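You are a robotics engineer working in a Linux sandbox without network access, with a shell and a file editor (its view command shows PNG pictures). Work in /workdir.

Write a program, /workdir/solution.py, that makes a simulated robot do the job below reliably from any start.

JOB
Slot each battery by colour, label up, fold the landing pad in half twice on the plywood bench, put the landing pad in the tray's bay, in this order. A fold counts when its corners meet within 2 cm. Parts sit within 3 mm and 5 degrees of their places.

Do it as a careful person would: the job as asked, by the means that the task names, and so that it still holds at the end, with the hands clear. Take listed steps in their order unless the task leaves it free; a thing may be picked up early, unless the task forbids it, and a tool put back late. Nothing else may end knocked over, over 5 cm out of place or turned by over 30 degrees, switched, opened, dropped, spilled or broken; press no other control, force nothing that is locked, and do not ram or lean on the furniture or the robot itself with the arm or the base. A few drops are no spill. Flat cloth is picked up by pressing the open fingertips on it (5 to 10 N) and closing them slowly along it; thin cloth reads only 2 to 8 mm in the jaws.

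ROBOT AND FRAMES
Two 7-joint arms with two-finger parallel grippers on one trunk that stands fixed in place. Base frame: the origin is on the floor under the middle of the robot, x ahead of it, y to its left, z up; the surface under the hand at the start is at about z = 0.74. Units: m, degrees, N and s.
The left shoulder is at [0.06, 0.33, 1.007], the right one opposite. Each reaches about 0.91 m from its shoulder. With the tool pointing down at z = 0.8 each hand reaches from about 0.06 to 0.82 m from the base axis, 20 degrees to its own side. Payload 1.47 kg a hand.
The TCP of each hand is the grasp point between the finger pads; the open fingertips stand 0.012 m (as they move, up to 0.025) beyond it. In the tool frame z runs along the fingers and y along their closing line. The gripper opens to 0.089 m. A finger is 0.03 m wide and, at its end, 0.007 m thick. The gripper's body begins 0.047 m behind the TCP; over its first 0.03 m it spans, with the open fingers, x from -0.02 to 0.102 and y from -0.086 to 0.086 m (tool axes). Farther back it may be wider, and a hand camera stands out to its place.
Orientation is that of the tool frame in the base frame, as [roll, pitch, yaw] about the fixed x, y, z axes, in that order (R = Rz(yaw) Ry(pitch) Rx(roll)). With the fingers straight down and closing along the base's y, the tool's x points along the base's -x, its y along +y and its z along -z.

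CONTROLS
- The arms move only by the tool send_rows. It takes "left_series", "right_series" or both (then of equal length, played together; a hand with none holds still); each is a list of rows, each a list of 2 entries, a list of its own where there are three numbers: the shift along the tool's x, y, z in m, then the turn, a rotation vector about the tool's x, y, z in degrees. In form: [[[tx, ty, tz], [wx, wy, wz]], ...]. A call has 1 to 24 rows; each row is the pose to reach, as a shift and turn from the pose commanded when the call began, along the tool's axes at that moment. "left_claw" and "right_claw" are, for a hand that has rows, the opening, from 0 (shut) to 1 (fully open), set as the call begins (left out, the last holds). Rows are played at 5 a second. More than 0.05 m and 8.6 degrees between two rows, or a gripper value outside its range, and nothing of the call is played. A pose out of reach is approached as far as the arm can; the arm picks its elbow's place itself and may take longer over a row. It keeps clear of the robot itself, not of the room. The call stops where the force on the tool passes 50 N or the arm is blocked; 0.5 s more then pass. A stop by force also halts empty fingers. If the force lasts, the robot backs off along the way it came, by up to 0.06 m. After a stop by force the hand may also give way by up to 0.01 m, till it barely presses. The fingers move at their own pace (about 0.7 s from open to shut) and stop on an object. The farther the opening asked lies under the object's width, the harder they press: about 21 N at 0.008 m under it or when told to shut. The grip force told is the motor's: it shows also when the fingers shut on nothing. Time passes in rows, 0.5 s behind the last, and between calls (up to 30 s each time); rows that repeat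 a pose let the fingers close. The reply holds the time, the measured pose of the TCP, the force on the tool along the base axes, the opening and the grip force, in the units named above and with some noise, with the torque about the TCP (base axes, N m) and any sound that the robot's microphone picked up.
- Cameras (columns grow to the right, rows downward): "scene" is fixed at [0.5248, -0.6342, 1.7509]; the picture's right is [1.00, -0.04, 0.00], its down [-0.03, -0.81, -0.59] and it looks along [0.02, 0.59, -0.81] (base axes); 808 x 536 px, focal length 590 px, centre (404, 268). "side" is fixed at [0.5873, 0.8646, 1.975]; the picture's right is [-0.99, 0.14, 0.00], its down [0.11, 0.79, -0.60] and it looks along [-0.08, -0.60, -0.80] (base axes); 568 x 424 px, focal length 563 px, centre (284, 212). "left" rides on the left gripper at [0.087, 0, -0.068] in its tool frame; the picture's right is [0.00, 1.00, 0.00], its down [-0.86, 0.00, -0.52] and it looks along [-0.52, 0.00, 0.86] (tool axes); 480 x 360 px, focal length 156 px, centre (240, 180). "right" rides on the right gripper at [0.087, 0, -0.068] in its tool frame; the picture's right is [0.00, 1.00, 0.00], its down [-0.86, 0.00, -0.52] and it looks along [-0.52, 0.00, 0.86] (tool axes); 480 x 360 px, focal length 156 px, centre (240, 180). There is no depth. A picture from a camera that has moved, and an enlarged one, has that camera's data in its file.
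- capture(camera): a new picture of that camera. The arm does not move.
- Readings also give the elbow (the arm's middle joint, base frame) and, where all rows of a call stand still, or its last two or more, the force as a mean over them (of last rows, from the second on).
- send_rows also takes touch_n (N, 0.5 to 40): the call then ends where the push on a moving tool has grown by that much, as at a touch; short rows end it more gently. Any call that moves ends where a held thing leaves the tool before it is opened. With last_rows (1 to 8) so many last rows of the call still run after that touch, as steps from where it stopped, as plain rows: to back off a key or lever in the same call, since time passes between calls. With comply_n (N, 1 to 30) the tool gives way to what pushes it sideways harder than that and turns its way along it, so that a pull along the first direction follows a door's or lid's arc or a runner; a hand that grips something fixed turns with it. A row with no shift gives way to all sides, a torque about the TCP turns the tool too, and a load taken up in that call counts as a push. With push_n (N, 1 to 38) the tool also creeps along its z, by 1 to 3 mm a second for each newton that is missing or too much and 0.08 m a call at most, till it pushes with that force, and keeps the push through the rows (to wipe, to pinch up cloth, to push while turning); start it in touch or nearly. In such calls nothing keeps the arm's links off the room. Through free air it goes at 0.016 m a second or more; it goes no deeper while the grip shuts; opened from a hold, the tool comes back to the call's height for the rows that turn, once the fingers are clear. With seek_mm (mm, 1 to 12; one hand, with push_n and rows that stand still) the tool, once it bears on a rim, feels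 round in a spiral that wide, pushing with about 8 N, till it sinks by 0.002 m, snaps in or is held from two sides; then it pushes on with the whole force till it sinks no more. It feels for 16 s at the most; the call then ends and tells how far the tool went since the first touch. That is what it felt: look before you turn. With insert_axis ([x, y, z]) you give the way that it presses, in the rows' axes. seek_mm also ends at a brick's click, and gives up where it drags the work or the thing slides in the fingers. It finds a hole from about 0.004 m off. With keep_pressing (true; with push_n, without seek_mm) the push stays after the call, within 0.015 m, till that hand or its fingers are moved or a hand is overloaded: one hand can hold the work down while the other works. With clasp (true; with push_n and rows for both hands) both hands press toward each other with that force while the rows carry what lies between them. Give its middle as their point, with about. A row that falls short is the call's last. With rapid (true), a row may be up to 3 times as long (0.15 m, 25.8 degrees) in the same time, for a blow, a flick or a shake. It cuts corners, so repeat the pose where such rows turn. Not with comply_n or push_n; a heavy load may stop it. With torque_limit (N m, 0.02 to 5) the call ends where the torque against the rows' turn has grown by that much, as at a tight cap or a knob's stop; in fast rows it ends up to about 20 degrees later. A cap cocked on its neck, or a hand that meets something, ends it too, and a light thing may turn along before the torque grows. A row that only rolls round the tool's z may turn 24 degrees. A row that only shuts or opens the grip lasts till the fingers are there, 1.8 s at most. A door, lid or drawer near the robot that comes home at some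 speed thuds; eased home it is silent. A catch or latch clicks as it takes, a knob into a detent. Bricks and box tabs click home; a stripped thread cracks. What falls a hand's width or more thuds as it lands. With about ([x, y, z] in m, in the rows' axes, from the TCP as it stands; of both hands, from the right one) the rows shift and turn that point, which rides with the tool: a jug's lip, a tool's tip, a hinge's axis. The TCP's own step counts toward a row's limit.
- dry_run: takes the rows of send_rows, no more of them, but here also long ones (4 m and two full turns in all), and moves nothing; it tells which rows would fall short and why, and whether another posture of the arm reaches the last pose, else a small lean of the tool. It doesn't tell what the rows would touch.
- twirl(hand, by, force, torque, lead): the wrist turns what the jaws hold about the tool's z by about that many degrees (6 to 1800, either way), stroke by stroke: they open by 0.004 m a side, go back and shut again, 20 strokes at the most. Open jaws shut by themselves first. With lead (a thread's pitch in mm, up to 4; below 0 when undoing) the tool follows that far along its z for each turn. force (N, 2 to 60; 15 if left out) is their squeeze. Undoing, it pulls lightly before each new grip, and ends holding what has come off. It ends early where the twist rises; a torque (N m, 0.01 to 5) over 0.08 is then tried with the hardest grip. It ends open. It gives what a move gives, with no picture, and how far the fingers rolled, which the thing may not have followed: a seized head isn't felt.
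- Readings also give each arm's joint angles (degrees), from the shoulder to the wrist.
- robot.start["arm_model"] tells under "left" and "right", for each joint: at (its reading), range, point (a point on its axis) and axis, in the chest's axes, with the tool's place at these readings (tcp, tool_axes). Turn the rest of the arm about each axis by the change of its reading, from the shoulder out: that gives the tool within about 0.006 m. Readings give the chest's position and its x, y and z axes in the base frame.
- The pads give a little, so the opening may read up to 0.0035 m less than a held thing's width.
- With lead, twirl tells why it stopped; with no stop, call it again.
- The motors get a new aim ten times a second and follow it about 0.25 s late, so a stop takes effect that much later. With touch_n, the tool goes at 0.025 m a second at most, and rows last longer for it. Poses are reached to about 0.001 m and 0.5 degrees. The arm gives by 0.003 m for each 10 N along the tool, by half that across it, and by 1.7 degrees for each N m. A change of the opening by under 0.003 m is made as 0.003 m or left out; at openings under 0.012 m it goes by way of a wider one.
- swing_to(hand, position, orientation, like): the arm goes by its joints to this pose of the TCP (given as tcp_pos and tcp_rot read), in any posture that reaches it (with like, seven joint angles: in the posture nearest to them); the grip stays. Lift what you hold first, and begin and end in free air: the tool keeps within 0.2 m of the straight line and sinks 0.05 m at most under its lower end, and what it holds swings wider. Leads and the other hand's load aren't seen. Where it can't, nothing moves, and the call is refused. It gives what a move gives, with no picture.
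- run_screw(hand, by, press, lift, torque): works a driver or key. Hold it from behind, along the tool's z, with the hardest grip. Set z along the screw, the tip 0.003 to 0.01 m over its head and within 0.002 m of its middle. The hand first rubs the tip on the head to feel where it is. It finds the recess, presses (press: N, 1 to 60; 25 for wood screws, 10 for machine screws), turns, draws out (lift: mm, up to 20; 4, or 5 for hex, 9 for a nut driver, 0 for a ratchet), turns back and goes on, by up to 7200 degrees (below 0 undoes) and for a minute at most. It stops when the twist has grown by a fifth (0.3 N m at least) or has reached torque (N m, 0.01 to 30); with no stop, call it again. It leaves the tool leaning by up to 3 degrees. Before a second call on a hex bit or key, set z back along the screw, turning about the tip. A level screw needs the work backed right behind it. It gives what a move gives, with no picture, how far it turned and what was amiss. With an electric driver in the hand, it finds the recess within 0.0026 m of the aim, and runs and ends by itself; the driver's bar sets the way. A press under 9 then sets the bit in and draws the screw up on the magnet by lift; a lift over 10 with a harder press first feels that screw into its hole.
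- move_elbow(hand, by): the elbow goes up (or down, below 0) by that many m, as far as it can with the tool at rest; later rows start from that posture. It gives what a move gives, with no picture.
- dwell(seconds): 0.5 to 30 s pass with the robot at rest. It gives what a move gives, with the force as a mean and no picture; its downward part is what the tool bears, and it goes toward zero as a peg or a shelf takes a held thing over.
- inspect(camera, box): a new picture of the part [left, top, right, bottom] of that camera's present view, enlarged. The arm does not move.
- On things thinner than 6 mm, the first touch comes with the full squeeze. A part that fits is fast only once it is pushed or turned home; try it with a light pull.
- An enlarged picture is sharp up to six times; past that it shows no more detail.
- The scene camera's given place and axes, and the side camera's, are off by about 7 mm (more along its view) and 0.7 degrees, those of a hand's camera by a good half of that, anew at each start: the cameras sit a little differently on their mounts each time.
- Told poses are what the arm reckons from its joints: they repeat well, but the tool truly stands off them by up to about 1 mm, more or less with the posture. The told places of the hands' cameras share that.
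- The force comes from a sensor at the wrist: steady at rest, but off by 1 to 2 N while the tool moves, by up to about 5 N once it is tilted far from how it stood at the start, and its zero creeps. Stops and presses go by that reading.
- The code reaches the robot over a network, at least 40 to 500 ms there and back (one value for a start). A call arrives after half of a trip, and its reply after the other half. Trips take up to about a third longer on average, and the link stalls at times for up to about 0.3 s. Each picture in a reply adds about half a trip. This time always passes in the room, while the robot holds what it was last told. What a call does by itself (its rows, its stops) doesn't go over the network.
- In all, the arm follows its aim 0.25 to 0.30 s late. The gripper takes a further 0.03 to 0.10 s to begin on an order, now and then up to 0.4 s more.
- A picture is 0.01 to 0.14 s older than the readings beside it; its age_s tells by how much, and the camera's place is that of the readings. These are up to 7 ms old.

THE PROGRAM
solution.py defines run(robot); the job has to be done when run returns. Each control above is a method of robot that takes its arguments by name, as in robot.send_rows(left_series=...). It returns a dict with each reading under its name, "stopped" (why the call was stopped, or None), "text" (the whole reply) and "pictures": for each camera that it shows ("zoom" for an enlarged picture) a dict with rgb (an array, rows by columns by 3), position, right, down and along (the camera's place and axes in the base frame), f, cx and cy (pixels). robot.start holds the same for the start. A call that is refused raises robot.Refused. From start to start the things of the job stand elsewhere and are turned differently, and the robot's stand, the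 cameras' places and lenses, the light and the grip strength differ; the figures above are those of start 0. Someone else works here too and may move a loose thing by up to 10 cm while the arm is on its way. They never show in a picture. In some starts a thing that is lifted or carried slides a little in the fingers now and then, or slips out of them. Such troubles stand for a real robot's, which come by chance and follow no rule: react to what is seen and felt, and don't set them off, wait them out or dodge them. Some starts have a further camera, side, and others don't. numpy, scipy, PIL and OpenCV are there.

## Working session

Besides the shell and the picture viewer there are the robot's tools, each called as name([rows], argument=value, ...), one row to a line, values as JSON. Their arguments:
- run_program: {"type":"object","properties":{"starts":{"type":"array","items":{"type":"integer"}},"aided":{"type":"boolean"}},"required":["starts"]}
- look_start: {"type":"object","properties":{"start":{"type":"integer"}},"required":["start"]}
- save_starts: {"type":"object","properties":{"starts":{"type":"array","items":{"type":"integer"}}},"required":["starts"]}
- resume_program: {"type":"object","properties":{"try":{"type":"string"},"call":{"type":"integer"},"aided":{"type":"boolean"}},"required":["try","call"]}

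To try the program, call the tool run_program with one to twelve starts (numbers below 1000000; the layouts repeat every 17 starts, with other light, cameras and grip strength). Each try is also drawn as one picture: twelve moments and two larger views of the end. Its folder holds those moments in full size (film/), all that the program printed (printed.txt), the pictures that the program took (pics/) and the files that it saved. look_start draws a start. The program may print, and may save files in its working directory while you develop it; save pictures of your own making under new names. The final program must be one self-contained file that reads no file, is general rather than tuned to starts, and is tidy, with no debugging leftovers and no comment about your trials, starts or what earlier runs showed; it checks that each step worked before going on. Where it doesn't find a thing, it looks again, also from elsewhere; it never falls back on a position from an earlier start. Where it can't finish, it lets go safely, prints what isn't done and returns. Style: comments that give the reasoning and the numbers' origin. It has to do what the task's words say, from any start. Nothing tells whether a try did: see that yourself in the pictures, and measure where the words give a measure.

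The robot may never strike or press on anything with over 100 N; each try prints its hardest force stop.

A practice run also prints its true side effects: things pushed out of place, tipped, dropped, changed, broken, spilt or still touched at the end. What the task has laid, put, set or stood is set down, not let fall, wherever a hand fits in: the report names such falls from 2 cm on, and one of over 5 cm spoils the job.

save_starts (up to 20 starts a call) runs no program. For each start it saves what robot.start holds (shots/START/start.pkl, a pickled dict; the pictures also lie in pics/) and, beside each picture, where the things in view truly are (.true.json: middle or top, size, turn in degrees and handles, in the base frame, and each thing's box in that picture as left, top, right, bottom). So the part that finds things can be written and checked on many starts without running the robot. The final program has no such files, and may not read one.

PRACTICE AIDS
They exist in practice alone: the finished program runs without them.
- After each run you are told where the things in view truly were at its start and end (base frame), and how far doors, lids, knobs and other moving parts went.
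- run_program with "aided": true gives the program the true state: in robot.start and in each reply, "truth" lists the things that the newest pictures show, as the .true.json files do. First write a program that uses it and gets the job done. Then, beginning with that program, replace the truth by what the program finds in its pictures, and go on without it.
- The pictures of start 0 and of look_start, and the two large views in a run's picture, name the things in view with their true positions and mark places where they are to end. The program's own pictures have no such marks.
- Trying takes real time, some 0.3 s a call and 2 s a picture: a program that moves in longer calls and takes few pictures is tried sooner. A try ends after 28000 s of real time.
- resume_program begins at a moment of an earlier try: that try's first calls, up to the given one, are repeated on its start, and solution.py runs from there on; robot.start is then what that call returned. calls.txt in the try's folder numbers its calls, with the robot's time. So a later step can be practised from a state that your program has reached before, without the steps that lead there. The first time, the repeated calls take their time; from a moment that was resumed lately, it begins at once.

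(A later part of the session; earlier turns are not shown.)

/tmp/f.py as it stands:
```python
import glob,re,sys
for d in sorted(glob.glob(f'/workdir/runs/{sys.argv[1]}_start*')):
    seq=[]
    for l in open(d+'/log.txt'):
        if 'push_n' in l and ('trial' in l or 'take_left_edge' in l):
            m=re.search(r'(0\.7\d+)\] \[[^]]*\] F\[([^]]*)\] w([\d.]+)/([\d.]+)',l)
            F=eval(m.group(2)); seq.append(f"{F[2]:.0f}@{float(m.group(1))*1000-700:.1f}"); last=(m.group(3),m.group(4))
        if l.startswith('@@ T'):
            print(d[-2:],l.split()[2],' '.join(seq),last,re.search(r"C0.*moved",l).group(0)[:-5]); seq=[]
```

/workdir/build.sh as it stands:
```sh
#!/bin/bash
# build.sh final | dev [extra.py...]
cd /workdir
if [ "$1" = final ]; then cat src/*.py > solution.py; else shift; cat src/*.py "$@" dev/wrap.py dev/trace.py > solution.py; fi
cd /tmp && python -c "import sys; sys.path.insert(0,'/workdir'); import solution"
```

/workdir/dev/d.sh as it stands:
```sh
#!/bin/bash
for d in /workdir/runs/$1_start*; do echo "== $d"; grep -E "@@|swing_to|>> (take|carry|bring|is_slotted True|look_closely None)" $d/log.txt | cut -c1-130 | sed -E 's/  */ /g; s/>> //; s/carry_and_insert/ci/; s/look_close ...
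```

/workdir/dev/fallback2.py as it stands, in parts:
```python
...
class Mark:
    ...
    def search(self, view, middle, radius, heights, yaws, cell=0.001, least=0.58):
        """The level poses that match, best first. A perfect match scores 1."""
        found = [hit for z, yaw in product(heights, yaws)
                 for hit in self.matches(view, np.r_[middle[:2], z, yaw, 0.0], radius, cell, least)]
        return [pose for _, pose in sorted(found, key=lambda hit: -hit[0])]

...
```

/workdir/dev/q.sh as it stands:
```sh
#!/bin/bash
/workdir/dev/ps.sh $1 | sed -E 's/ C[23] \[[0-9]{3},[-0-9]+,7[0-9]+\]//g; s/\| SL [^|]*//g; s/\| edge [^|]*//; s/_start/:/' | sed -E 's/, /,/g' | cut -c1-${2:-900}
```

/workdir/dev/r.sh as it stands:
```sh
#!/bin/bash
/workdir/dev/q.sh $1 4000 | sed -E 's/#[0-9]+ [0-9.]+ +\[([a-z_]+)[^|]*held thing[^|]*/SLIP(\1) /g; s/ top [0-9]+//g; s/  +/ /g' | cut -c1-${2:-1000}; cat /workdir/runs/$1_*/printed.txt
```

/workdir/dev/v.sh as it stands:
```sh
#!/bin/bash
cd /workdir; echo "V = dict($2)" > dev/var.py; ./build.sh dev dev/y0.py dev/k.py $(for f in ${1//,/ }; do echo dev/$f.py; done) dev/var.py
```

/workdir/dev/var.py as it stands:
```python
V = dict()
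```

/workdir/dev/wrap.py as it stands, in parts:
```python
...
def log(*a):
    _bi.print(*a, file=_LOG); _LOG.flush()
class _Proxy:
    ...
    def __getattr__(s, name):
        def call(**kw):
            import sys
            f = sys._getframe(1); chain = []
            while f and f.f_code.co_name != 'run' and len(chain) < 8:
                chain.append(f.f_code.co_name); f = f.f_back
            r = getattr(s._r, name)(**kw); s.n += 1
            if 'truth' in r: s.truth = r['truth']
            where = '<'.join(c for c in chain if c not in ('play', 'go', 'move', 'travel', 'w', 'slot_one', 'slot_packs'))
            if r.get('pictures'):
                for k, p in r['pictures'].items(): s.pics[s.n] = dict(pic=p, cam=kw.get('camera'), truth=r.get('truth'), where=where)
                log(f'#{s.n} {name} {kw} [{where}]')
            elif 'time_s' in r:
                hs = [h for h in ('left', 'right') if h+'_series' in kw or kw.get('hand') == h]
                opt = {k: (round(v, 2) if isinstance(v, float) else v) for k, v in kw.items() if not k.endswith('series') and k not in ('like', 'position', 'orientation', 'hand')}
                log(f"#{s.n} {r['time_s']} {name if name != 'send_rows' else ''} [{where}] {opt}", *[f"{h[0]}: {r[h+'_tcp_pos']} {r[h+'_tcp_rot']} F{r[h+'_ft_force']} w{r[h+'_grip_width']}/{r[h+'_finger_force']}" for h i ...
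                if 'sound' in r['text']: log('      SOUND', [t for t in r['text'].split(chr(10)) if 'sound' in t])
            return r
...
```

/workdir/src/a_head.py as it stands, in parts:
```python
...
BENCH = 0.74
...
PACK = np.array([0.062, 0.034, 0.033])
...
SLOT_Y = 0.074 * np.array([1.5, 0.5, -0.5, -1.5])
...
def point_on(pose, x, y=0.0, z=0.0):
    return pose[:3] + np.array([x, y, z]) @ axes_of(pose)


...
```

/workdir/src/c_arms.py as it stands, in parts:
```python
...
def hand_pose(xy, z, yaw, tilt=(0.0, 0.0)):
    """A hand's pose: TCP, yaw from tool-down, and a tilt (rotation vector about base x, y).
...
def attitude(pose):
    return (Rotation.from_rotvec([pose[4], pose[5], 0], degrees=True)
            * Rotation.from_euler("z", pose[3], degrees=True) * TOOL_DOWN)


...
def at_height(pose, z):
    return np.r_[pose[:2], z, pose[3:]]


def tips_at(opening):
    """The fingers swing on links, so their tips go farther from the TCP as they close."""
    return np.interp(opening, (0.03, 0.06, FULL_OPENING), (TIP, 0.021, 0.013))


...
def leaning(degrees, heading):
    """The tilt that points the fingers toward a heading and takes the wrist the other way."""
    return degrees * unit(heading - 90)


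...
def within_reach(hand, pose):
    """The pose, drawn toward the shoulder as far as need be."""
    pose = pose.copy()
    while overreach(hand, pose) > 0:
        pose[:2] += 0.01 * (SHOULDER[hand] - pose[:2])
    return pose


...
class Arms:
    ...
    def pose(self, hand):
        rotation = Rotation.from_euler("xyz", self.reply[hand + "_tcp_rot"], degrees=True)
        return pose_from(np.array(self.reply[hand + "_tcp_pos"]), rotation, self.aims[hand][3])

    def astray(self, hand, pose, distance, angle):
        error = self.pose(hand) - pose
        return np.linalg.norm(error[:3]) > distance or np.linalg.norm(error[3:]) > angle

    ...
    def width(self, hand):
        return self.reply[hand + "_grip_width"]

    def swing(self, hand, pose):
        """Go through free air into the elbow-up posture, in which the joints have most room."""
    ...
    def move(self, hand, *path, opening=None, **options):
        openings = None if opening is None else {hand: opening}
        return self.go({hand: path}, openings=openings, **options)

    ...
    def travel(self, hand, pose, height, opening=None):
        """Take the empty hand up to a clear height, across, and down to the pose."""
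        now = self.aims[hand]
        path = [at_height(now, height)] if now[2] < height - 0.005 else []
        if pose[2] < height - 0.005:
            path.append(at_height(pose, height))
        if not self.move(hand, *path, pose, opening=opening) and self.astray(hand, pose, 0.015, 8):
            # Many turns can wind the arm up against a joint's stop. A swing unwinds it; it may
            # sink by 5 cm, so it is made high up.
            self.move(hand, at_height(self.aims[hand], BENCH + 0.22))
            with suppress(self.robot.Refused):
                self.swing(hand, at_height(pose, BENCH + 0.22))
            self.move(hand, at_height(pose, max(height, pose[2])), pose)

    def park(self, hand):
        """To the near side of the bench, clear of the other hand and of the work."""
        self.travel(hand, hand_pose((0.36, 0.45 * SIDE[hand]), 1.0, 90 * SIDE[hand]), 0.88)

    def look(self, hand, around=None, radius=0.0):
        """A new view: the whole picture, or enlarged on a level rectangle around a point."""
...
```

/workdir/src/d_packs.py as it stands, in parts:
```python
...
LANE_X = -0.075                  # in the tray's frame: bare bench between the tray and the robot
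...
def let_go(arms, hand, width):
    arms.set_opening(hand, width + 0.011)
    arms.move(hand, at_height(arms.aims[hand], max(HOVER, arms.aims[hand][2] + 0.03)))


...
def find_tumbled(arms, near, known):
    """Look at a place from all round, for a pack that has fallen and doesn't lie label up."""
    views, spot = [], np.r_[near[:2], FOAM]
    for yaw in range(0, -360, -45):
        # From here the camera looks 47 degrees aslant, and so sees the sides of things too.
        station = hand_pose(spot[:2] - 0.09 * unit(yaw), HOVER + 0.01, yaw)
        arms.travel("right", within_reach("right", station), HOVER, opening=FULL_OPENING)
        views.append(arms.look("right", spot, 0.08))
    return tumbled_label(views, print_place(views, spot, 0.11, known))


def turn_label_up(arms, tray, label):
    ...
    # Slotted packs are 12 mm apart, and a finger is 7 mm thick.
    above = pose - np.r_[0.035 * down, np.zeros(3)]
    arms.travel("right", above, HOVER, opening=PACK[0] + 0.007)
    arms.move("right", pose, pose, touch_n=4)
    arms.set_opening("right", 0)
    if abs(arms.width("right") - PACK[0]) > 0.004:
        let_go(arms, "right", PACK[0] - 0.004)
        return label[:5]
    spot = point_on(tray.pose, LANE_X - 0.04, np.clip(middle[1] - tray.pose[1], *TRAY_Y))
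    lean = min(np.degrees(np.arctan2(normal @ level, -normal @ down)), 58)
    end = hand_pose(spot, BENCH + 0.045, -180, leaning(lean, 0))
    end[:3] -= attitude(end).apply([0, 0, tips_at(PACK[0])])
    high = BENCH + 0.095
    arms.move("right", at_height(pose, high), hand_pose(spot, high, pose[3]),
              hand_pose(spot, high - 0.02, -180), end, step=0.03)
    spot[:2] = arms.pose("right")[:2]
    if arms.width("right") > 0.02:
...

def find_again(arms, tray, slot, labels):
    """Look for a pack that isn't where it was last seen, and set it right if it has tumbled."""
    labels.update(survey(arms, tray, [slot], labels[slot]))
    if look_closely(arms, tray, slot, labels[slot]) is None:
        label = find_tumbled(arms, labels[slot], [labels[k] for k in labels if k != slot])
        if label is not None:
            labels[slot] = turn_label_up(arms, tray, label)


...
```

```bash
cd /workdir && python - <<'E'
import re
p='src/c_arms.py'; s=open(p).read()
old=s[s.index("        if not self.move(hand, *path, pose, opening=opening) and self.astray"):s.index("    def park(self")]
new='''        if not self.move(hand, *path, pose, opening=opening) and self.astray(hand, pose, 0.015, 8):
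            self.unwind(hand, pose)
            self.move(hand, at_height(pose, max(height, pose[2])), pose)

    def unwind(self, hand, pose):
        """Swing to above a pose, because many turns wind the arm up against its joints' stops."""
        height = BENCH + 0.22   # a swing may sink by 5 cm
        self.move(hand, at_height(self.aims[hand], height))
        with suppress(self.robot.Refused):
            self.swing(hand, at_height(pose, height))

'''
s=s.replace(old,new); open(p,'w').write(s)
p='src/d_packs.py'; s=open(p).read()
s=s.replace('''        views.append(arms.look("right", spot, 0.08))
    return tumbled_label''','''        views.append(arms.look("right", spot, 0.08))
    arms.unwind("right", within_reach("right", hand_pose(spot, BENCH + 0.22, -180)))
    return tumbled_label''')
old=s[s.index("    spot = point_on(tray.pose, LANE_X - 0.04, np.clip"):s.index("def find_again")]
new='''    # The hand leans along the lane; toward the robot its wrist would come up against the shoulder.
    spot = point_on(tray.pose, LANE_X - 0.04, SLOT_Y[0])
    lean = min(np.degrees(np.arctan2(normal @ level, -normal @ down)), 58)
    end = hand_pose(spot, BENCH + 0.045, -90, leaning(lean, 90))
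    end[:3] -= attitude(end).apply([0, 0, tips_at(PACK[0])])
    high = BENCH + 0.095
    arms.move("right", at_height(pose, high), hand_pose((spot[0], pose[1]), high, pose[3]),
              hand_pose(spot, high - 0.02, -90), end, step=0.03)
    spot[:2] = arms.pose("right")[:2]
    if arms.width("right") > 0.02:
        arms.move("right", at_height(end, end[2] - 0.04), step=0.005, touch_n=3)
    let_go(arms, "right", PACK[0])
    return np.r_[spot[:2], BENCH + PACK[2], 0, 0]


'''
s=s.replace(old,new); open(p,'w').write(s)
p='dev/wrap.py'; s=open(p).read()
s=s.replace("""/{r[h+'_finger_force']}" for h in hs]""","""/{r[h+'_finger_force']} q{[round(q) for q in r[h+'_joint angles']]}" for h in hs]""")
open(p,'w').write(s)
E
grep -n "joint" dev/k.py; dev/v.sh dr "" && awk 'length>100' src/*.py | wc -l
```

```text
0
```

View /workdir/start0/pics/000_scene.png

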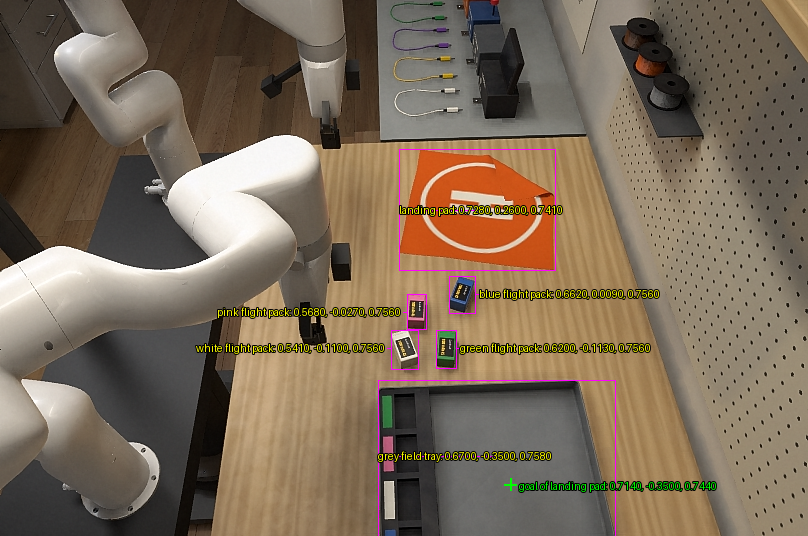

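run_program(starts=[2,3], aided=true)

```text
start 2: the program ran to its end; ended at 495 s after 314 calls; force stops 0; side effects: none; picture: runs/101_start2/film.png
truly, at the start (base frame, m): green flight pack middle [0.625, -0.108, 0.756], turned -74.0 degrees; pink flight pack middle [0.543, 0.014, 0.756], turned -91.0 degrees; white flight pack middle [0.549, -0.097, 0.756], turned -73.0 degrees; blue flight pack middle [0.615, 0.042, 0.756], turned -106.0 degrees; landing pad middle [0.62, 0.303, 0.741], its own corners [[0.458, 0.467, 0.741], [0.461, 0.14, 0.741], [0.791, 0.148, 0.741], [0.677, 0.327, 0.741]], 88% lying open; plywood bench top [0.625, -0.225, 0.74], turned -90.0 degrees; tray's bay top [0.714, -0.35, 0.744], turned -90.0 degrees; grey field tray middle [0.67, -0.35, 0.758], turned -90.0 degrees
truly, at the end (base frame, m): green flight pack middle [0.538, -0.239, 0.772], turned -90.0 degrees; pink flight pack middle [0.538, -0.313, 0.772], turned -90.0 degrees; white flight pack middle [0.538, -0.388, 0.772], turned -90.0 degrees; blue flight pack middle [0.538, -0.462, 0.772], turned -90.0 degrees; landing pad middle [0.62, 0.303, 0.741], its own corners [[0.458, 0.467, 0.741], [0.461, 0.14, 0.741], [0.791, 0.148, 0.741], [0.677, 0.327, 0.741]], 88% lying open; plywood bench top [0.625, -0.225, 0.74], turned -90.0 degrees; tray's bay top [0.714, -0.35, 0.744], turned -90.0 degrees; grey field tray middle [0.67, -0.35, 0.758], turned -90.0 degrees; white lead middle [0.6, 0.635, 0.742]; white plug middle [0.698, 0.595, 0.746], turned -90.0 degrees

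start 3: the program ran to its end; ended at 672 s after 443 calls; force stops 0; side effects: none; picture: runs/101_start3/film.png
truly, at the start (base frame, m): green flight pack middle [0.614, -0.195, 0.756], turned -85.0 degrees; pink flight pack middle [0.533, -0.056, 0.757], turned -74.0 degrees; white flight pack middle [0.551, -0.185, 0.756], turned -79.0 degrees; blue flight pack middle [0.621, -0.062, 0.756], turned -89.0 degrees; landing pad middle [0.607, 0.132, 0.741], its own corners [[0.43, 0.278, 0.741], [0.464, -0.048, 0.741], [0.796, -0.003, 0.741], [0.66, 0.16, 0.741]], 89% lying open; plywood bench top [0.625, -0.325, 0.74], turned -90.0 degrees; tray's bay top [0.714, -0.45, 0.744], turned -90.0 degrees
truly, at the end (base frame, m): green flight pack middle [0.538, -0.34, 0.772], turned -90.0 degrees; pink flight pack middle [0.538, -0.414, 0.772], turned -90.0 degrees; white flight pack middle [0.537, -0.487, 0.772], turned -90.0 degrees; blue flight pack middle [0.538, -0.562, 0.772], turned -90.0 degrees; landing pad middle [0.607, 0.132, 0.741], its own corners [[0.43, 0.278, 0.741], [0.465, -0.048, 0.741], [0.796, -0.003, 0.741], [0.66, 0.16, 0.741]], 89% lying open; plywood bench top [0.625, -0.325, 0.74], turned -90.0 degrees; tray's bay top [0.714, -0.45, 0.744], turned -90.0 degrees; grey field tray middle [0.67, -0.45, 0.758], turned -90.0 degrees; white lead middle [0.6, 0.535, 0.742]; yellow lead middle [0.6, 0.68, 0.742]; white plug middle [0.698, 0.495, 0.746], turned -90.0 degrees; white plug middle [0.698, 0.575, 0.746], turned -90.0 degrees
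```

```bash
cd /workdir; dev/d.sh 101; cat > dev/j.py <<'E'
import re,sys,glob,numpy as np
lo=np.array([-175,-116,-175,-3,-175,-95,-175]); hi=np.array([175,118,175,181,175,178,175])
for d in sorted(glob.glob(f'/workdir/runs/{sys.argv[1]}_start*')):
    out=[]
    for l in open(d+'/log.txt'):
        for m in re.finditer(r' ([lr]): \[.*?q(\[[^\]]*\])',l):
            q=np.array(eval(m.group(2))); mar=np.minimum(q-lo,hi-q)
            out.append((mar.min(),int(mar.argmin())+1,m.group(1),l.split()[0],re.search(r'\[([^\]]*)\]',l).group(1)[-45:],q.tolist()))
    print(d, len(out))
    last=None
    for o in out:
        if o[0]<int(sys.argv[2]):
            k=(o[1],o[2],o[4].split('<')[-1])
            if k!=last: print('  ',o)
            last=k
E
python dev/j.py 101 15
```

```text
== /workdir/runs/101_start2
SWING|SWING| take True|DROP 1 0.011 ([517,-313,787],-89.0,0)| ci False| take True| ci True| is_slotted True| take True|DROP 2 -0.029 ([456,-390,757],-88.0,90)| ci False| lc None| lc None|SWING|tumbled ([456,-390,756],[273.0,-0.0,90.0])|again ([391,-254,756],-180.0,0)| take True| ci True| is_slotted True| take True|DROP 3 -0.019 ([471,-462,757],-90.0,90)| ci False| lc None| lc None|SWING|tumbled ([470,-462,754],[271.0,0.0,87.0])|again ([391,-256,756],-180.0,0)| take True| ci True| is_slotted True| take True|DROP 0 -0.012 ([501,-242,791],-90.0,15)| ci False| take True| bring_nearer [ 0.4112 -0.2015 0.773 269.7348 -4.8309]| take True| ci True| is_slotted True|

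== /workdir/runs/101_start3
SWING|SWING| take True|DROP 1 -0.003 ([506,-416,790],-87.0,11)| ci False| lc None|again ([507,-440,790],-90.0,11)| take True| ci False| take True| ci True| is_slotted True| take True|DROP 2 0.024 ([537,-488,778],-90.0,37)| ci False| lc None| lc None|SWING|tumbled ([538,-489,777],[271.0,-0.0,-37.0])|again ([393,-340,756],0.0,0)| take True| ci False| take True| ci True| is_slotted True| take True|DROP 0 -0.019 ([462,-344,757],-93.0,90)| ci False| lc None| lc None|SWING|tumbled ([463,-343,755],[268.0,1.0,88.0])|again ([393,-355,756],-180.0,0)| take True| ci True| is_slotted True| take True|DROP 3 -0.024 ([466,-561,757],-89.0,90)| ci False| lc None|ASTRAY right 342 ['travel','survey'] [31,-69,1] [-0.0,0.0,-0.0]|SWING| lc None|SWING|tumbled ([467,-562,756],[271.0,-1.0,87.0])|again ([393,-351,756],180.0,0)| take True| ci False| take True| ci True| is_slotted True|

/workdir/runs/101_start2 174
   (np.int64(0), 7, 'r', '#110', 'nd_tumbled<find_tumbled<find_again<find_again', [30, -22, -42, 153, -20, 46, -175])
   (np.int64(13), 7, 'r', '#139', 'ening<turn_label_up<find_again<find_again<DEV', [102, -24, -114, 141, -40, 36, -162])
   (np.int64(14), 1, 'r', '#270', 'take', [161, -51, -126, 91, -45, 62, -59])
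   (np.int64(13), 1, 'r', '#271', 'take<DEV', [162, -54, -127, 91, -48, 60, -58])
/workdir/runs/101_start3 242
   (np.int64(-1), 7, 'r', '#135', 'nd_tumbled<find_tumbled<find_again<find_again', [-109, 30, 88, 132, -39, 54, -176])
   (np.int64(13), 7, 'r', '#176', 'take', [17, -16, -20, 154, -8, 42, -162])
   (np.int64(0), 7, 'r', '#178', 'take<DEV', [54, -5, -58, 156, -9, 27, -175])
   (np.int64(8), 7, 'r', '#278', 'turn_label_up<find_again<find_again', [6, -3, -9, 140, 1, 43, -167])
   (np.int64(6), 1, 'r', '#310', 'look_closely', [169, -50, -127, 84, -41, 68, -44])
   (np.int64(6), 1, 'r', '#313', 'take', [169, -52, -128, 85, -44, 64, -42])
   (np.int64(5), 1, 'r', '#314', 'take<DEV', [170, -55, -130, 86, -46, 61, -41])
   (np.int64(3), 1, 'r', '#340', 'survey<find_again<find_again', [172, -42, -120, 70, -35, 87, -43])
   (np.int64(2), 7, 'r', '#354', 'nd_tumbled<find_tumbled<find_again<find_again', [-123, 53, 96, 134, -58, 69, -173])
   (np.int64(4), 7, 'r', '#383', 'ening<turn_label_up<find_again<find_again<DEV', [-95, 45, 69, 125, -58, 52, -171])
```

```bash
cd /workdir && dev/v.sh none ""
```

```text
(no output)
```

run_program(starts=[212,213,214,215,216,217], aided=true)

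```text
start 212: the program ran to its end; ended at 616 s after 406 calls; force stops 0; side effects: none; picture: runs/102_start212/film.png
truly, at the start (base frame, m): green flight pack middle [0.643, -0.079, 0.756], turned -81.0 degrees; pink flight pack middle [0.566, 0.032, 0.756], turned -83.0 degrees; white flight pack middle [0.57, -0.139, 0.756], turned -95.0 degrees; blue flight pack middle [0.637, 0.04, 0.756], turned -87.0 degrees; landing pad middle [0.683, 0.241, 0.741], its own corners [[0.545, 0.425, 0.741], [0.504, 0.101, 0.741], [0.832, 0.064, 0.741], [0.744, 0.257, 0.741]], 88% lying open; plywood bench top [0.625, -0.225, 0.74], turned -90.0 degrees; tray's bay top [0.714, -0.35, 0.744], turned -90.0 degrees; grey field tray middle [0.67, -0.35, 0.758], turned -90.0 degrees
truly, at the end (base frame, m): green flight pack middle [0.538, -0.239, 0.772], turned -90.0 degrees; pink flight pack middle [0.537, -0.313, 0.772], turned -90.0 degrees; white flight pack middle [0.538, -0.387, 0.772], turned -90.0 degrees; blue flight pack middle [0.537, -0.461, 0.772], turned -90.0 degrees; landing pad middle [0.716, -0.349, 0.748], its own corners [[0.635, -0.271, 0.745], [0.636, -0.27, 0.747], [0.634, -0.273, 0.748], [0.636, -0.27, 0.745]], 26% lying open; plywood bench top [0.625, -0.225, 0.74], turned -90.0 degrees; tray's bay top [0.714, -0.35, 0.744], turned -90.0 degrees; grey field tray middle [0.67, -0.35, 0.758], turned -90.0 degrees; white lead middle [0.6, 0.635, 0.742]; white plug middle [0.698, 0.595, 0.746], turned -90.0 degrees

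start 213: the program ran to its end; ended at 554 s after 324 calls; force stops 0; side effects: none; picture: runs/102_start213/film.png
truly, at the start (base frame, m): green flight pack middle [0.628, -0.166, 0.756], turned -98.0 degrees; pink flight pack middle [0.574, -0.06, 0.756], turned -69.0 degrees; white flight pack middle [0.532, -0.152, 0.756], turned -82.0 degrees; blue flight pack middle [0.639, -0.023, 0.756], turned -81.0 degrees; landing pad middle [0.697, 0.206, 0.741], its own corners [[0.58, 0.405, 0.741], [0.503, 0.086, 0.741], [0.825, 0.014, 0.741], [0.759, 0.216, 0.741]], 88% lying open; plywood bench top [0.625, -0.275, 0.74], turned -90.0 degrees; tray's bay top [0.714, -0.4, 0.744], turned -90.0 degrees; grey field tray middle [0.67, -0.4, 0.758], turned -90.0 degrees
truly, at the end (base frame, m): green flight pack middle [0.538, -0.29, 0.772], turned -90.0 degrees; pink flight pack middle [0.537, -0.365, 0.772], turned -90.0 degrees; white flight pack middle [0.537, -0.439, 0.772], turned -90.0 degrees; blue flight pack middle [0.537, -0.513, 0.772], turned -90.0 degrees; landing pad middle [0.713, -0.404, 0.747], its own corners [[0.632, -0.327, 0.746], [0.636, -0.327, 0.747], [0.633, -0.328, 0.749], [0.632, -0.323, 0.745]], 26% lying open; plywood bench top [0.625, -0.275, 0.74], turned -90.0 degrees; tray's bay top [0.714, -0.401, 0.744], turned -90.0 degrees; grey field tray middle [0.67, -0.401, 0.758], turned -90.0 degrees; white lead middle [0.6, 0.585, 0.742]; yellow lead middle [0.6, 0.73, 0.742]

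start 214: the program ran to its end; ended at 614 s after 346 calls; force stops 0; side effects: none; picture: runs/102_start214/film.png
truly, at the start (base frame, m): green flight pack middle [0.656, -0.137, 0.756], turned -112.0 degrees; pink flight pack middle [0.53, -0.078, 0.756], turned -102.0 degrees; white flight pack middle [0.553, -0.178, 0.756], turned -111.0 degrees; blue flight pack middle [0.66, -0.048, 0.756], turned -76.0 degrees; landing pad middle [0.682, 0.2, 0.741], its own corners [[0.487, 0.322, 0.741], [0.566, 0.004, 0.741], [0.885, 0.089, 0.741], [0.733, 0.237, 0.741]], 89% lying open; plywood bench top [0.625, -0.275, 0.74], turned -90.0 degrees; tray's bay top [0.714, -0.4, 0.744], turned -90.0 degrees; grey field tray middle [0.67, -0.4, 0.758], turned -90.0 degrees
truly, at the end (base frame, m): green flight pack middle [0.538, -0.289, 0.772], turned -90.0 degrees; pink flight pack middle [0.538, -0.364, 0.772], turned -90.0 degrees; white flight pack middle [0.538, -0.438, 0.772], turned -90.0 degrees; blue flight pack middle [0.538, -0.512, 0.772], turned -90.0 degrees; landing pad middle [0.716, -0.399, 0.747], its own corners [[0.635, -0.321, 0.745], [0.637, -0.319, 0.746], [0.635, -0.323, 0.75], [0.636, -0.32, 0.745]], 26% lying open; plywood bench top [0.625, -0.275, 0.74], turned -90.0 degrees; tray's bay top [0.714, -0.4, 0.744], turned -90.0 degrees; grey field tray middle [0.67, -0.4, 0.758], turned -90.0 degrees; white lead middle [0.6, 0.585, 0.742]; white plug middle [0.698, 0.545, 0.746], turned -90.0 degrees

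start 215: the program ran to its end; ended at 599 s after 323 calls; force stops 0; side effects: none; picture: runs/102_start215/film.png
truly, at the start (base frame, m): green flight pack middle [0.627, -0.217, 0.756], turned -97.0 degrees; pink flight pack middle [0.531, -0.084, 0.756], turned -88.0 degrees; white flight pack middle [0.552, -0.174, 0.756], turned -82.0 degrees; blue flight pack middle [0.608, -0.072, 0.756], turned -93.0 degrees; landing pad middle [0.626, 0.127, 0.741], its own corners [[0.451, 0.276, 0.741], [0.483, -0.05, 0.741], [0.811, -0.012, 0.741], [0.682, 0.156, 0.741]], 88% lying open; plywood bench top [0.625, -0.325, 0.74], turned -90.0 degrees; tray's bay top [0.714, -0.45, 0.744], turned -90.0 degrees; grey field tray middle [0.67, -0.45, 0.758], turned -90.0 degrees
truly, at the end (base frame, m): green flight pack middle [0.538, -0.34, 0.772], turned -90.0 degrees; pink flight pack middle [0.537, -0.414, 0.772], turned -90.0 degrees; white flight pack middle [0.538, -0.488, 0.772], turned -90.0 degrees; blue flight pack middle [0.538, -0.562, 0.772], turned -90.0 degrees; landing pad middle [0.717, -0.448, 0.748], its own corners [[0.637, -0.369, 0.745], [0.64, -0.366, 0.749], [0.636, -0.369, 0.749], [0.638, -0.369, 0.745]], 26% lying open; plywood bench top [0.625, -0.325, 0.74], turned -90.0 degrees; tray's bay top [0.714, -0.45, 0.744], turned -90.0 degrees; grey field tray middle [0.67, -0.45, 0.758], turned -90.0 degrees; white lead middle [0.6, 0.535, 0.742]; yellow lead middle [0.6, 0.68, 0.742]; white plug middle [0.698, 0.495, 0.746], turned -90.0 degrees; white plug middle [0.698, 0.575, 0.746], turned -90.0 degrees

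start 216: the program ran to its end; ended at 540 s after 372 calls; force stops 0; side effects: none; picture: runs/102_start216/film.png
truly, at the start (base frame, m): green flight pack middle [0.714, -0.038, 0.756], turned -89.0 degrees; pink flight pack middle [0.573, 0.136, 0.756], turned -71.0 degrees; white flight pack middle [0.603, -0.04, 0.756], turned -76.0 degrees; blue flight pack middle [0.674, 0.098, 0.756], turned -98.0 degrees; landing pad middle [0.735, 0.343, 0.741], its own corners [[0.577, 0.51, 0.741], [0.575, 0.183, 0.741], [0.905, 0.186, 0.741], [0.793, 0.367, 0.741]], 88% lying open; plywood bench top [0.675, -0.125, 0.74], turned -90.0 degrees; tray's bay top [0.764, -0.25, 0.744], turned -90.0 degrees; grey field tray middle [0.72, -0.25, 0.758], turned -90.0 degrees
truly, at the end (base frame, m): green flight pack middle [0.587, -0.139, 0.772], turned -90.0 degrees; pink flight pack middle [0.588, -0.213, 0.772], turned -90.0 degrees; white flight pack middle [0.587, -0.287, 0.772], turned -90.0 degrees; blue flight pack middle [0.587, -0.361, 0.772], turned -90.0 degrees; landing pad middle [0.768, -0.248, 0.747], its own corners [[0.687, -0.17, 0.745], [0.684, -0.171, 0.747], [0.685, -0.175, 0.749], [0.689, -0.169, 0.745]], 27% lying open; plywood bench top [0.675, -0.125, 0.74], turned -90.0 degrees; tray's bay top [0.764, -0.25, 0.744], turned -90.0 degrees; grey field tray middle [0.72, -0.25, 0.758], turned -90.0 degrees

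start 217: the program ran to its end; ended at 584 s after 291 calls; force stops 0; side effects: none; picture: runs/102_start217/film.png
truly, at the start (base frame, m): green flight pack middle [0.672, -0.087, 0.756], turned -95.0 degrees; pink flight pack middle [0.522, 0.023, 0.756], turned -79.0 degrees; white flight pack middle [0.521, -0.073, 0.756], turned -81.0 degrees; blue flight pack middle [0.639, 0.076, 0.756], turned -69.0 degrees; landing pad middle [0.696, 0.274, 0.741], its own corners [[0.552, 0.453, 0.741], [0.522, 0.127, 0.741], [0.851, 0.102, 0.741], [0.756, 0.292, 0.741]], 88% lying open; plywood bench top [0.625, -0.175, 0.74], turned -90.0 degrees; tray's bay top [0.714, -0.3, 0.744], turned -90.0 degrees; grey field tray middle [0.67, -0.3, 0.758], turned -90.0 degrees
truly, at the end (base frame, m): green flight pack middle [0.537, -0.19, 0.772], turned -90.0 degrees; pink flight pack middle [0.538, -0.264, 0.772], turned -90.0 degrees; white flight pack middle [0.538, -0.337, 0.772], turned -90.0 degrees; blue flight pack middle [0.537, -0.411, 0.772], turned -90.0 degrees; landing pad middle [0.715, -0.301, 0.748], its own corners [[0.636, -0.222, 0.746], [0.636, -0.223, 0.747], [0.636, -0.226, 0.751], [0.636, -0.22, 0.745]], 26% lying open; plywood bench top [0.625, -0.175, 0.74], turned -90.0 degrees; tray's bay top [0.714, -0.3, 0.744], turned -90.0 degrees; grey field tray middle [0.67, -0.3, 0.758], turned -90.0 degrees; white lead middle [0.6, 0.685, 0.742]
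```

```bash
cd /workdir; dev/r.sh 102 1400; grep -c ASTRAY runs/102*/log.txt; grep -h ASTRAY runs/102*/log.txt | cut -c1-150; python dev/j.py 102 15 | cut -c1-170
```

```text
102:212 | #97 122.1 [carry_and_insert] {} r: [0.5338,0.0403,0.8246] [179.7,-0.1,91.9] F[-0.5,0.4,0.1] w0.0/22.0 q[45,34,-8,94,6,52,-57] STOP row 6 (right hand) | #173 270.5 [carry_and_insert] {} r: [0.4318,-0.2448,0.825] [-179.8,0.0,-77.8] F[-0.1,0.1,0.1] w0.0/20.2 q[-4,-3,16,146,1,36,90] STOP row 16 (right ha | d 10 [[14,-3]] sw 1.6 [[14,0]] | w 5.2 | drape 7 len 329 turn -30 err [0,-3] [4,1] [[13,0]] | F1 R [1,0,1] L [4,3,0] | pre R [1,1,3] L [1,1,0] | d 24 sw 2.0 [[27,1],[25,2]] | w 3.6 | F2a C0 [-1,0,0] C1 [0,7,2] C2 [-1,3,4] MAX 7 | F2 C0 [-2,1,1] C1 [0,7,2] C2 [-1,4,3] MAX 7 | pre C0 [-1,0,1] C1 [-1,6,2] C2 [-2,4,5] MAX 7 | d 20 sw 3.2 [[20,-3],[23,3],[25,-1],[16,-2]] | B0 C0 [-2,-2,0] C1 [0,0,2] C2 [-2,-3,3] MAX 5 | BAY C0 [-1,-1,0] C1 [0,0,2] C2 [-2,-3,3] MAX 5 
102:213 | d 13 [[12,-4]] sw 1.5 [[12,-1]] | w 3.6 | drape 7 len 333 turn -31 err [1,-1] [1,0] [[12,-1]] | F1 R [2,1,1] L [6,4,0] | pre R [2,1,3] L [3,2,0] | d 21 sw 2.1 [[22,1],[23,1]] | w 9.1 | F2a C0 [0,1,1] C1 [4,6,2] C2 [3,5,3] MAX 7 | F2 C0 [0,1,1] C1 [4,6,2] C2 [2,5,4] MAX 7 | pre C0 [0,1,0] C1 [3,6,2] C2 [1,4,5] MAX 7 | d 19 sw 3.2 [[19,-3],[18,3],[23,1],[15,-3]] | B0 C0 [1,-3,1] C1 [5,-4,2] C2 [2,-5,4] MAX 7 | BAY C0 [0,-4,1] C1 [4,-4,2] C2 [1,-5,4] MAX 6 
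102:214 | #40 75.0 [carry_and_insert] {} r: [0.4646,-0.0778,0.8253] [180.0,0.1,85.7] F[0.0,-0.1,-0.2] w0.0/20.7 q[23,13,10,126,-4,41,-51] STOP row 5 (right han | #63 114.6 [carry_and_insert] {} r: [0.4604,-0.085,0.8255] [-180.0,0.0,85.7] F[0.2,-0.6,0.0] w0.0/21.1 q[20,12,12,128,-4,40,-52] STOP row 5 (right han | d 10 [[10,-3]] sw 1.1 [[10,1]] | w 2.5 | drape 7 len 334 turn -31 err [2,-2] [2,-1] [[11,0]] | F1 R [1,1,2] L [1,2,0] | pre R [0,0,4] L [1,2,0] | d 18 sw 2.0 [[21,2],[21,3]] | w 9.2 | F2a C0 [-2,2,1] C1 [-1,8,2] C2 [-2,6,3] MAX 9 | F2 C0 [-2,2,1] C1 [-1,9,2] C2 [-2,6,3] MAX 9 | pre C0 [-2,1,1] C1 [-1,8,2] C2 [-3,5,5] MAX 8 | d 17 sw 3.1 [[17,-1],[20,5],[22,2],[13,0]] | B0 C0 [-1,-1,0] C1 [1,1,1] C2 [-1,-3,5] MAX 6 | BAY C0 [-1,-1,0] C1 [1,1,1] C2 [-1,-3,5] MAX 6 
102:215 | #40 77.5 [carry_and_insert] {} r: [0.4312,-0.2031,0.8252] [-180.0,-0.4,90.2] F[0.0,0.0,0.0] w0.0/22.1 q[17,-1,2,144,1,36,-72] STOP row 11 (right hand | #121 213.0 [carry_and_insert] {} r: [0.4317,-0.3372,0.8254] [179.9,-0.1,90.2] F[0.1,0.0,0.3] w0.0/15.8 q[24,-5,-26,148,-3,36,-89] STOP row 14 (right | d 10 [[13,-4]] sw 1.5 [[12,1]] | w 2.7 | drape 7 len 328 turn -30 err [-2,-4] [4,0] [[13,1]] | F1 R [4,0,1] L [3,2,0] | pre R [5,1,3] L [0,1,0] | d 21 sw 2.1 [[21,-3],[24,1]] | w 2.7 | F2a C0 [-1,2,0] C1 [5,7,3] C2 [1,6,5] MAX 9 | F2 C0 [-2,1,0] C1 [4,8,3] C2 [0,6,4] MAX 10 | pre C0 [-1,1,1] C1 [4,9,5] C2 [-1,6,6] MAX 11 | d 21 sw 3.3 [[21,2],[22,10],[26,4],[15,1]] | B0 C0 [-1,0,0] C1 [2,3,4] C2 [-2,0,4] MAX 6 | BAY C0 [-1,0,0] C1 [2,3,4] C2 [-2,0,4] MAX 6 
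102:216 | #151 215.7 [carry_and_insert] {} r: [0.4808,-0.3614,0.8253] [-179.9,-0.2,89.7] F[-0.1,0.2,-0.5] w0.0/22.7 q[2,4,-6,138,1,38,-95] STOP row 13 (right h | d 12 [[12,-4]] sw 1.6 [[13,2]] | w 2.3 | drape 7 len 331 turn -30 err [0,-3] [3,-1] [[14,2]] | F1 R [1,1,2] L [3,2,0] | pre R [0,0,3] L [1,2,0] | d 19 sw 2.1 [[24,4],[21,5]] | w 6.4 | F2a C0 [-2,1,0] C1 [-4,5,2] C2 [-3,2,4] MAX 6 | F2 C0 [-2,1,1] C1 [-5,5,2] C2 [-4,2,3] MAX 8 | pre C0 [-1,1,1] C1 [-4,4,3] C2 [-4,2,5] MAX 7 | d 19 sw 3.2 [[19,4],[24,4],[23,2],[14,4]] | B0 C0 [-2,-1,0] C1 [-5,-2,2] C2 [-4,-6,4] MAX 8 | BAY C0 [-2,-1,0] C1 [-5,-2,2] C2 [-4,-6,4] MAX 8 
102:217 | d 9 [[12,-4]] sw 1.1 [[12,3]] | w 3.1 | drape 7 len 331 turn -31 err [0,-3] [3,-2] [[12,2]] | F1 R [2,1,5] L [3,2,0] | pre R [2,1,7] L [2,1,0] | d 22 sw 2.0 [[23,0],[24,0]] | w 3.6 | F2a C0 [-1,1,0] C1 [1,5,1] C2 [-1,3,7] MAX 8 | F2 C0 [-1,1,1] C1 [1,5,1] C2 [-1,3,5] MAX 6 | pre C0 [-1,1,1] C1 [1,5,2] C2 [-1,3,7] MAX 8 | d 15 sw 2.8 [[14,0],[17,4],[17,1],[11,0]] | B0 C0 [0,-2,1] C1 [1,-3,2] C2 [0,-6,6] MAX 8 | BAY C0 [0,-2,1] C1 [0,-3,2] C2 [0,-6,6] MAX 8 
runs/102_start212/log.txt:0
runs/102_start213/log.txt:0
runs/102_start214/log.txt:0
runs/102_start215/log.txt:0
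runs/102_start216/log.txt:0
runs/102_start217/log.txt:0
/workdir/runs/102_start212 255
   (np.int64(13), 7, 'r', '#159', 'turn_label_up<find_again', [-15, 19, -2, 144, 64, 65, -162])
   (np.int64(14), 7, 'r', '#169', 'take', [12, -7, 2, 154, 0, 33, -161])
   (np.int64(5), 4, 'l', '#331', 'follow<fold_to_left', [56, -33, -48, 176, -27, 8, -156])
   (np.int64(13), 7, 'l', '#345', 'pat<pat<fold_to_left', [93, 6, -73, 155, 15, 24, -162])
/workdir/runs/102_start213 212
   (np.int64(5), 4, 'l', '#259', 'follow<fold_to_left', [55, -33, -47, 176, -25, 8, -158])
/workdir/runs/102_start214 221
   (np.int64(5), 4, 'l', '#281', 'follow<fold_to_left', [54, -34, -46, 176, -25, 8, -157])
/workdir/runs/102_start215 210
   (np.int64(6), 4, 'l', '#247', 'follow<fold_to_left', [56, -32, -46, 175, -23, 7, -158])
   (np.int64(5), 7, 'l', '#262', 'pat<pat<fold_to_left', [136, 18, -116, 152, 26, 39, -170])
/workdir/runs/102_start216 241
/workdir/runs/102_start217 191
   (np.int64(6), 4, 'l', '#226', 'follow<fold_to_left', [56, -34, -50, 175, -30, 9, -155])
```

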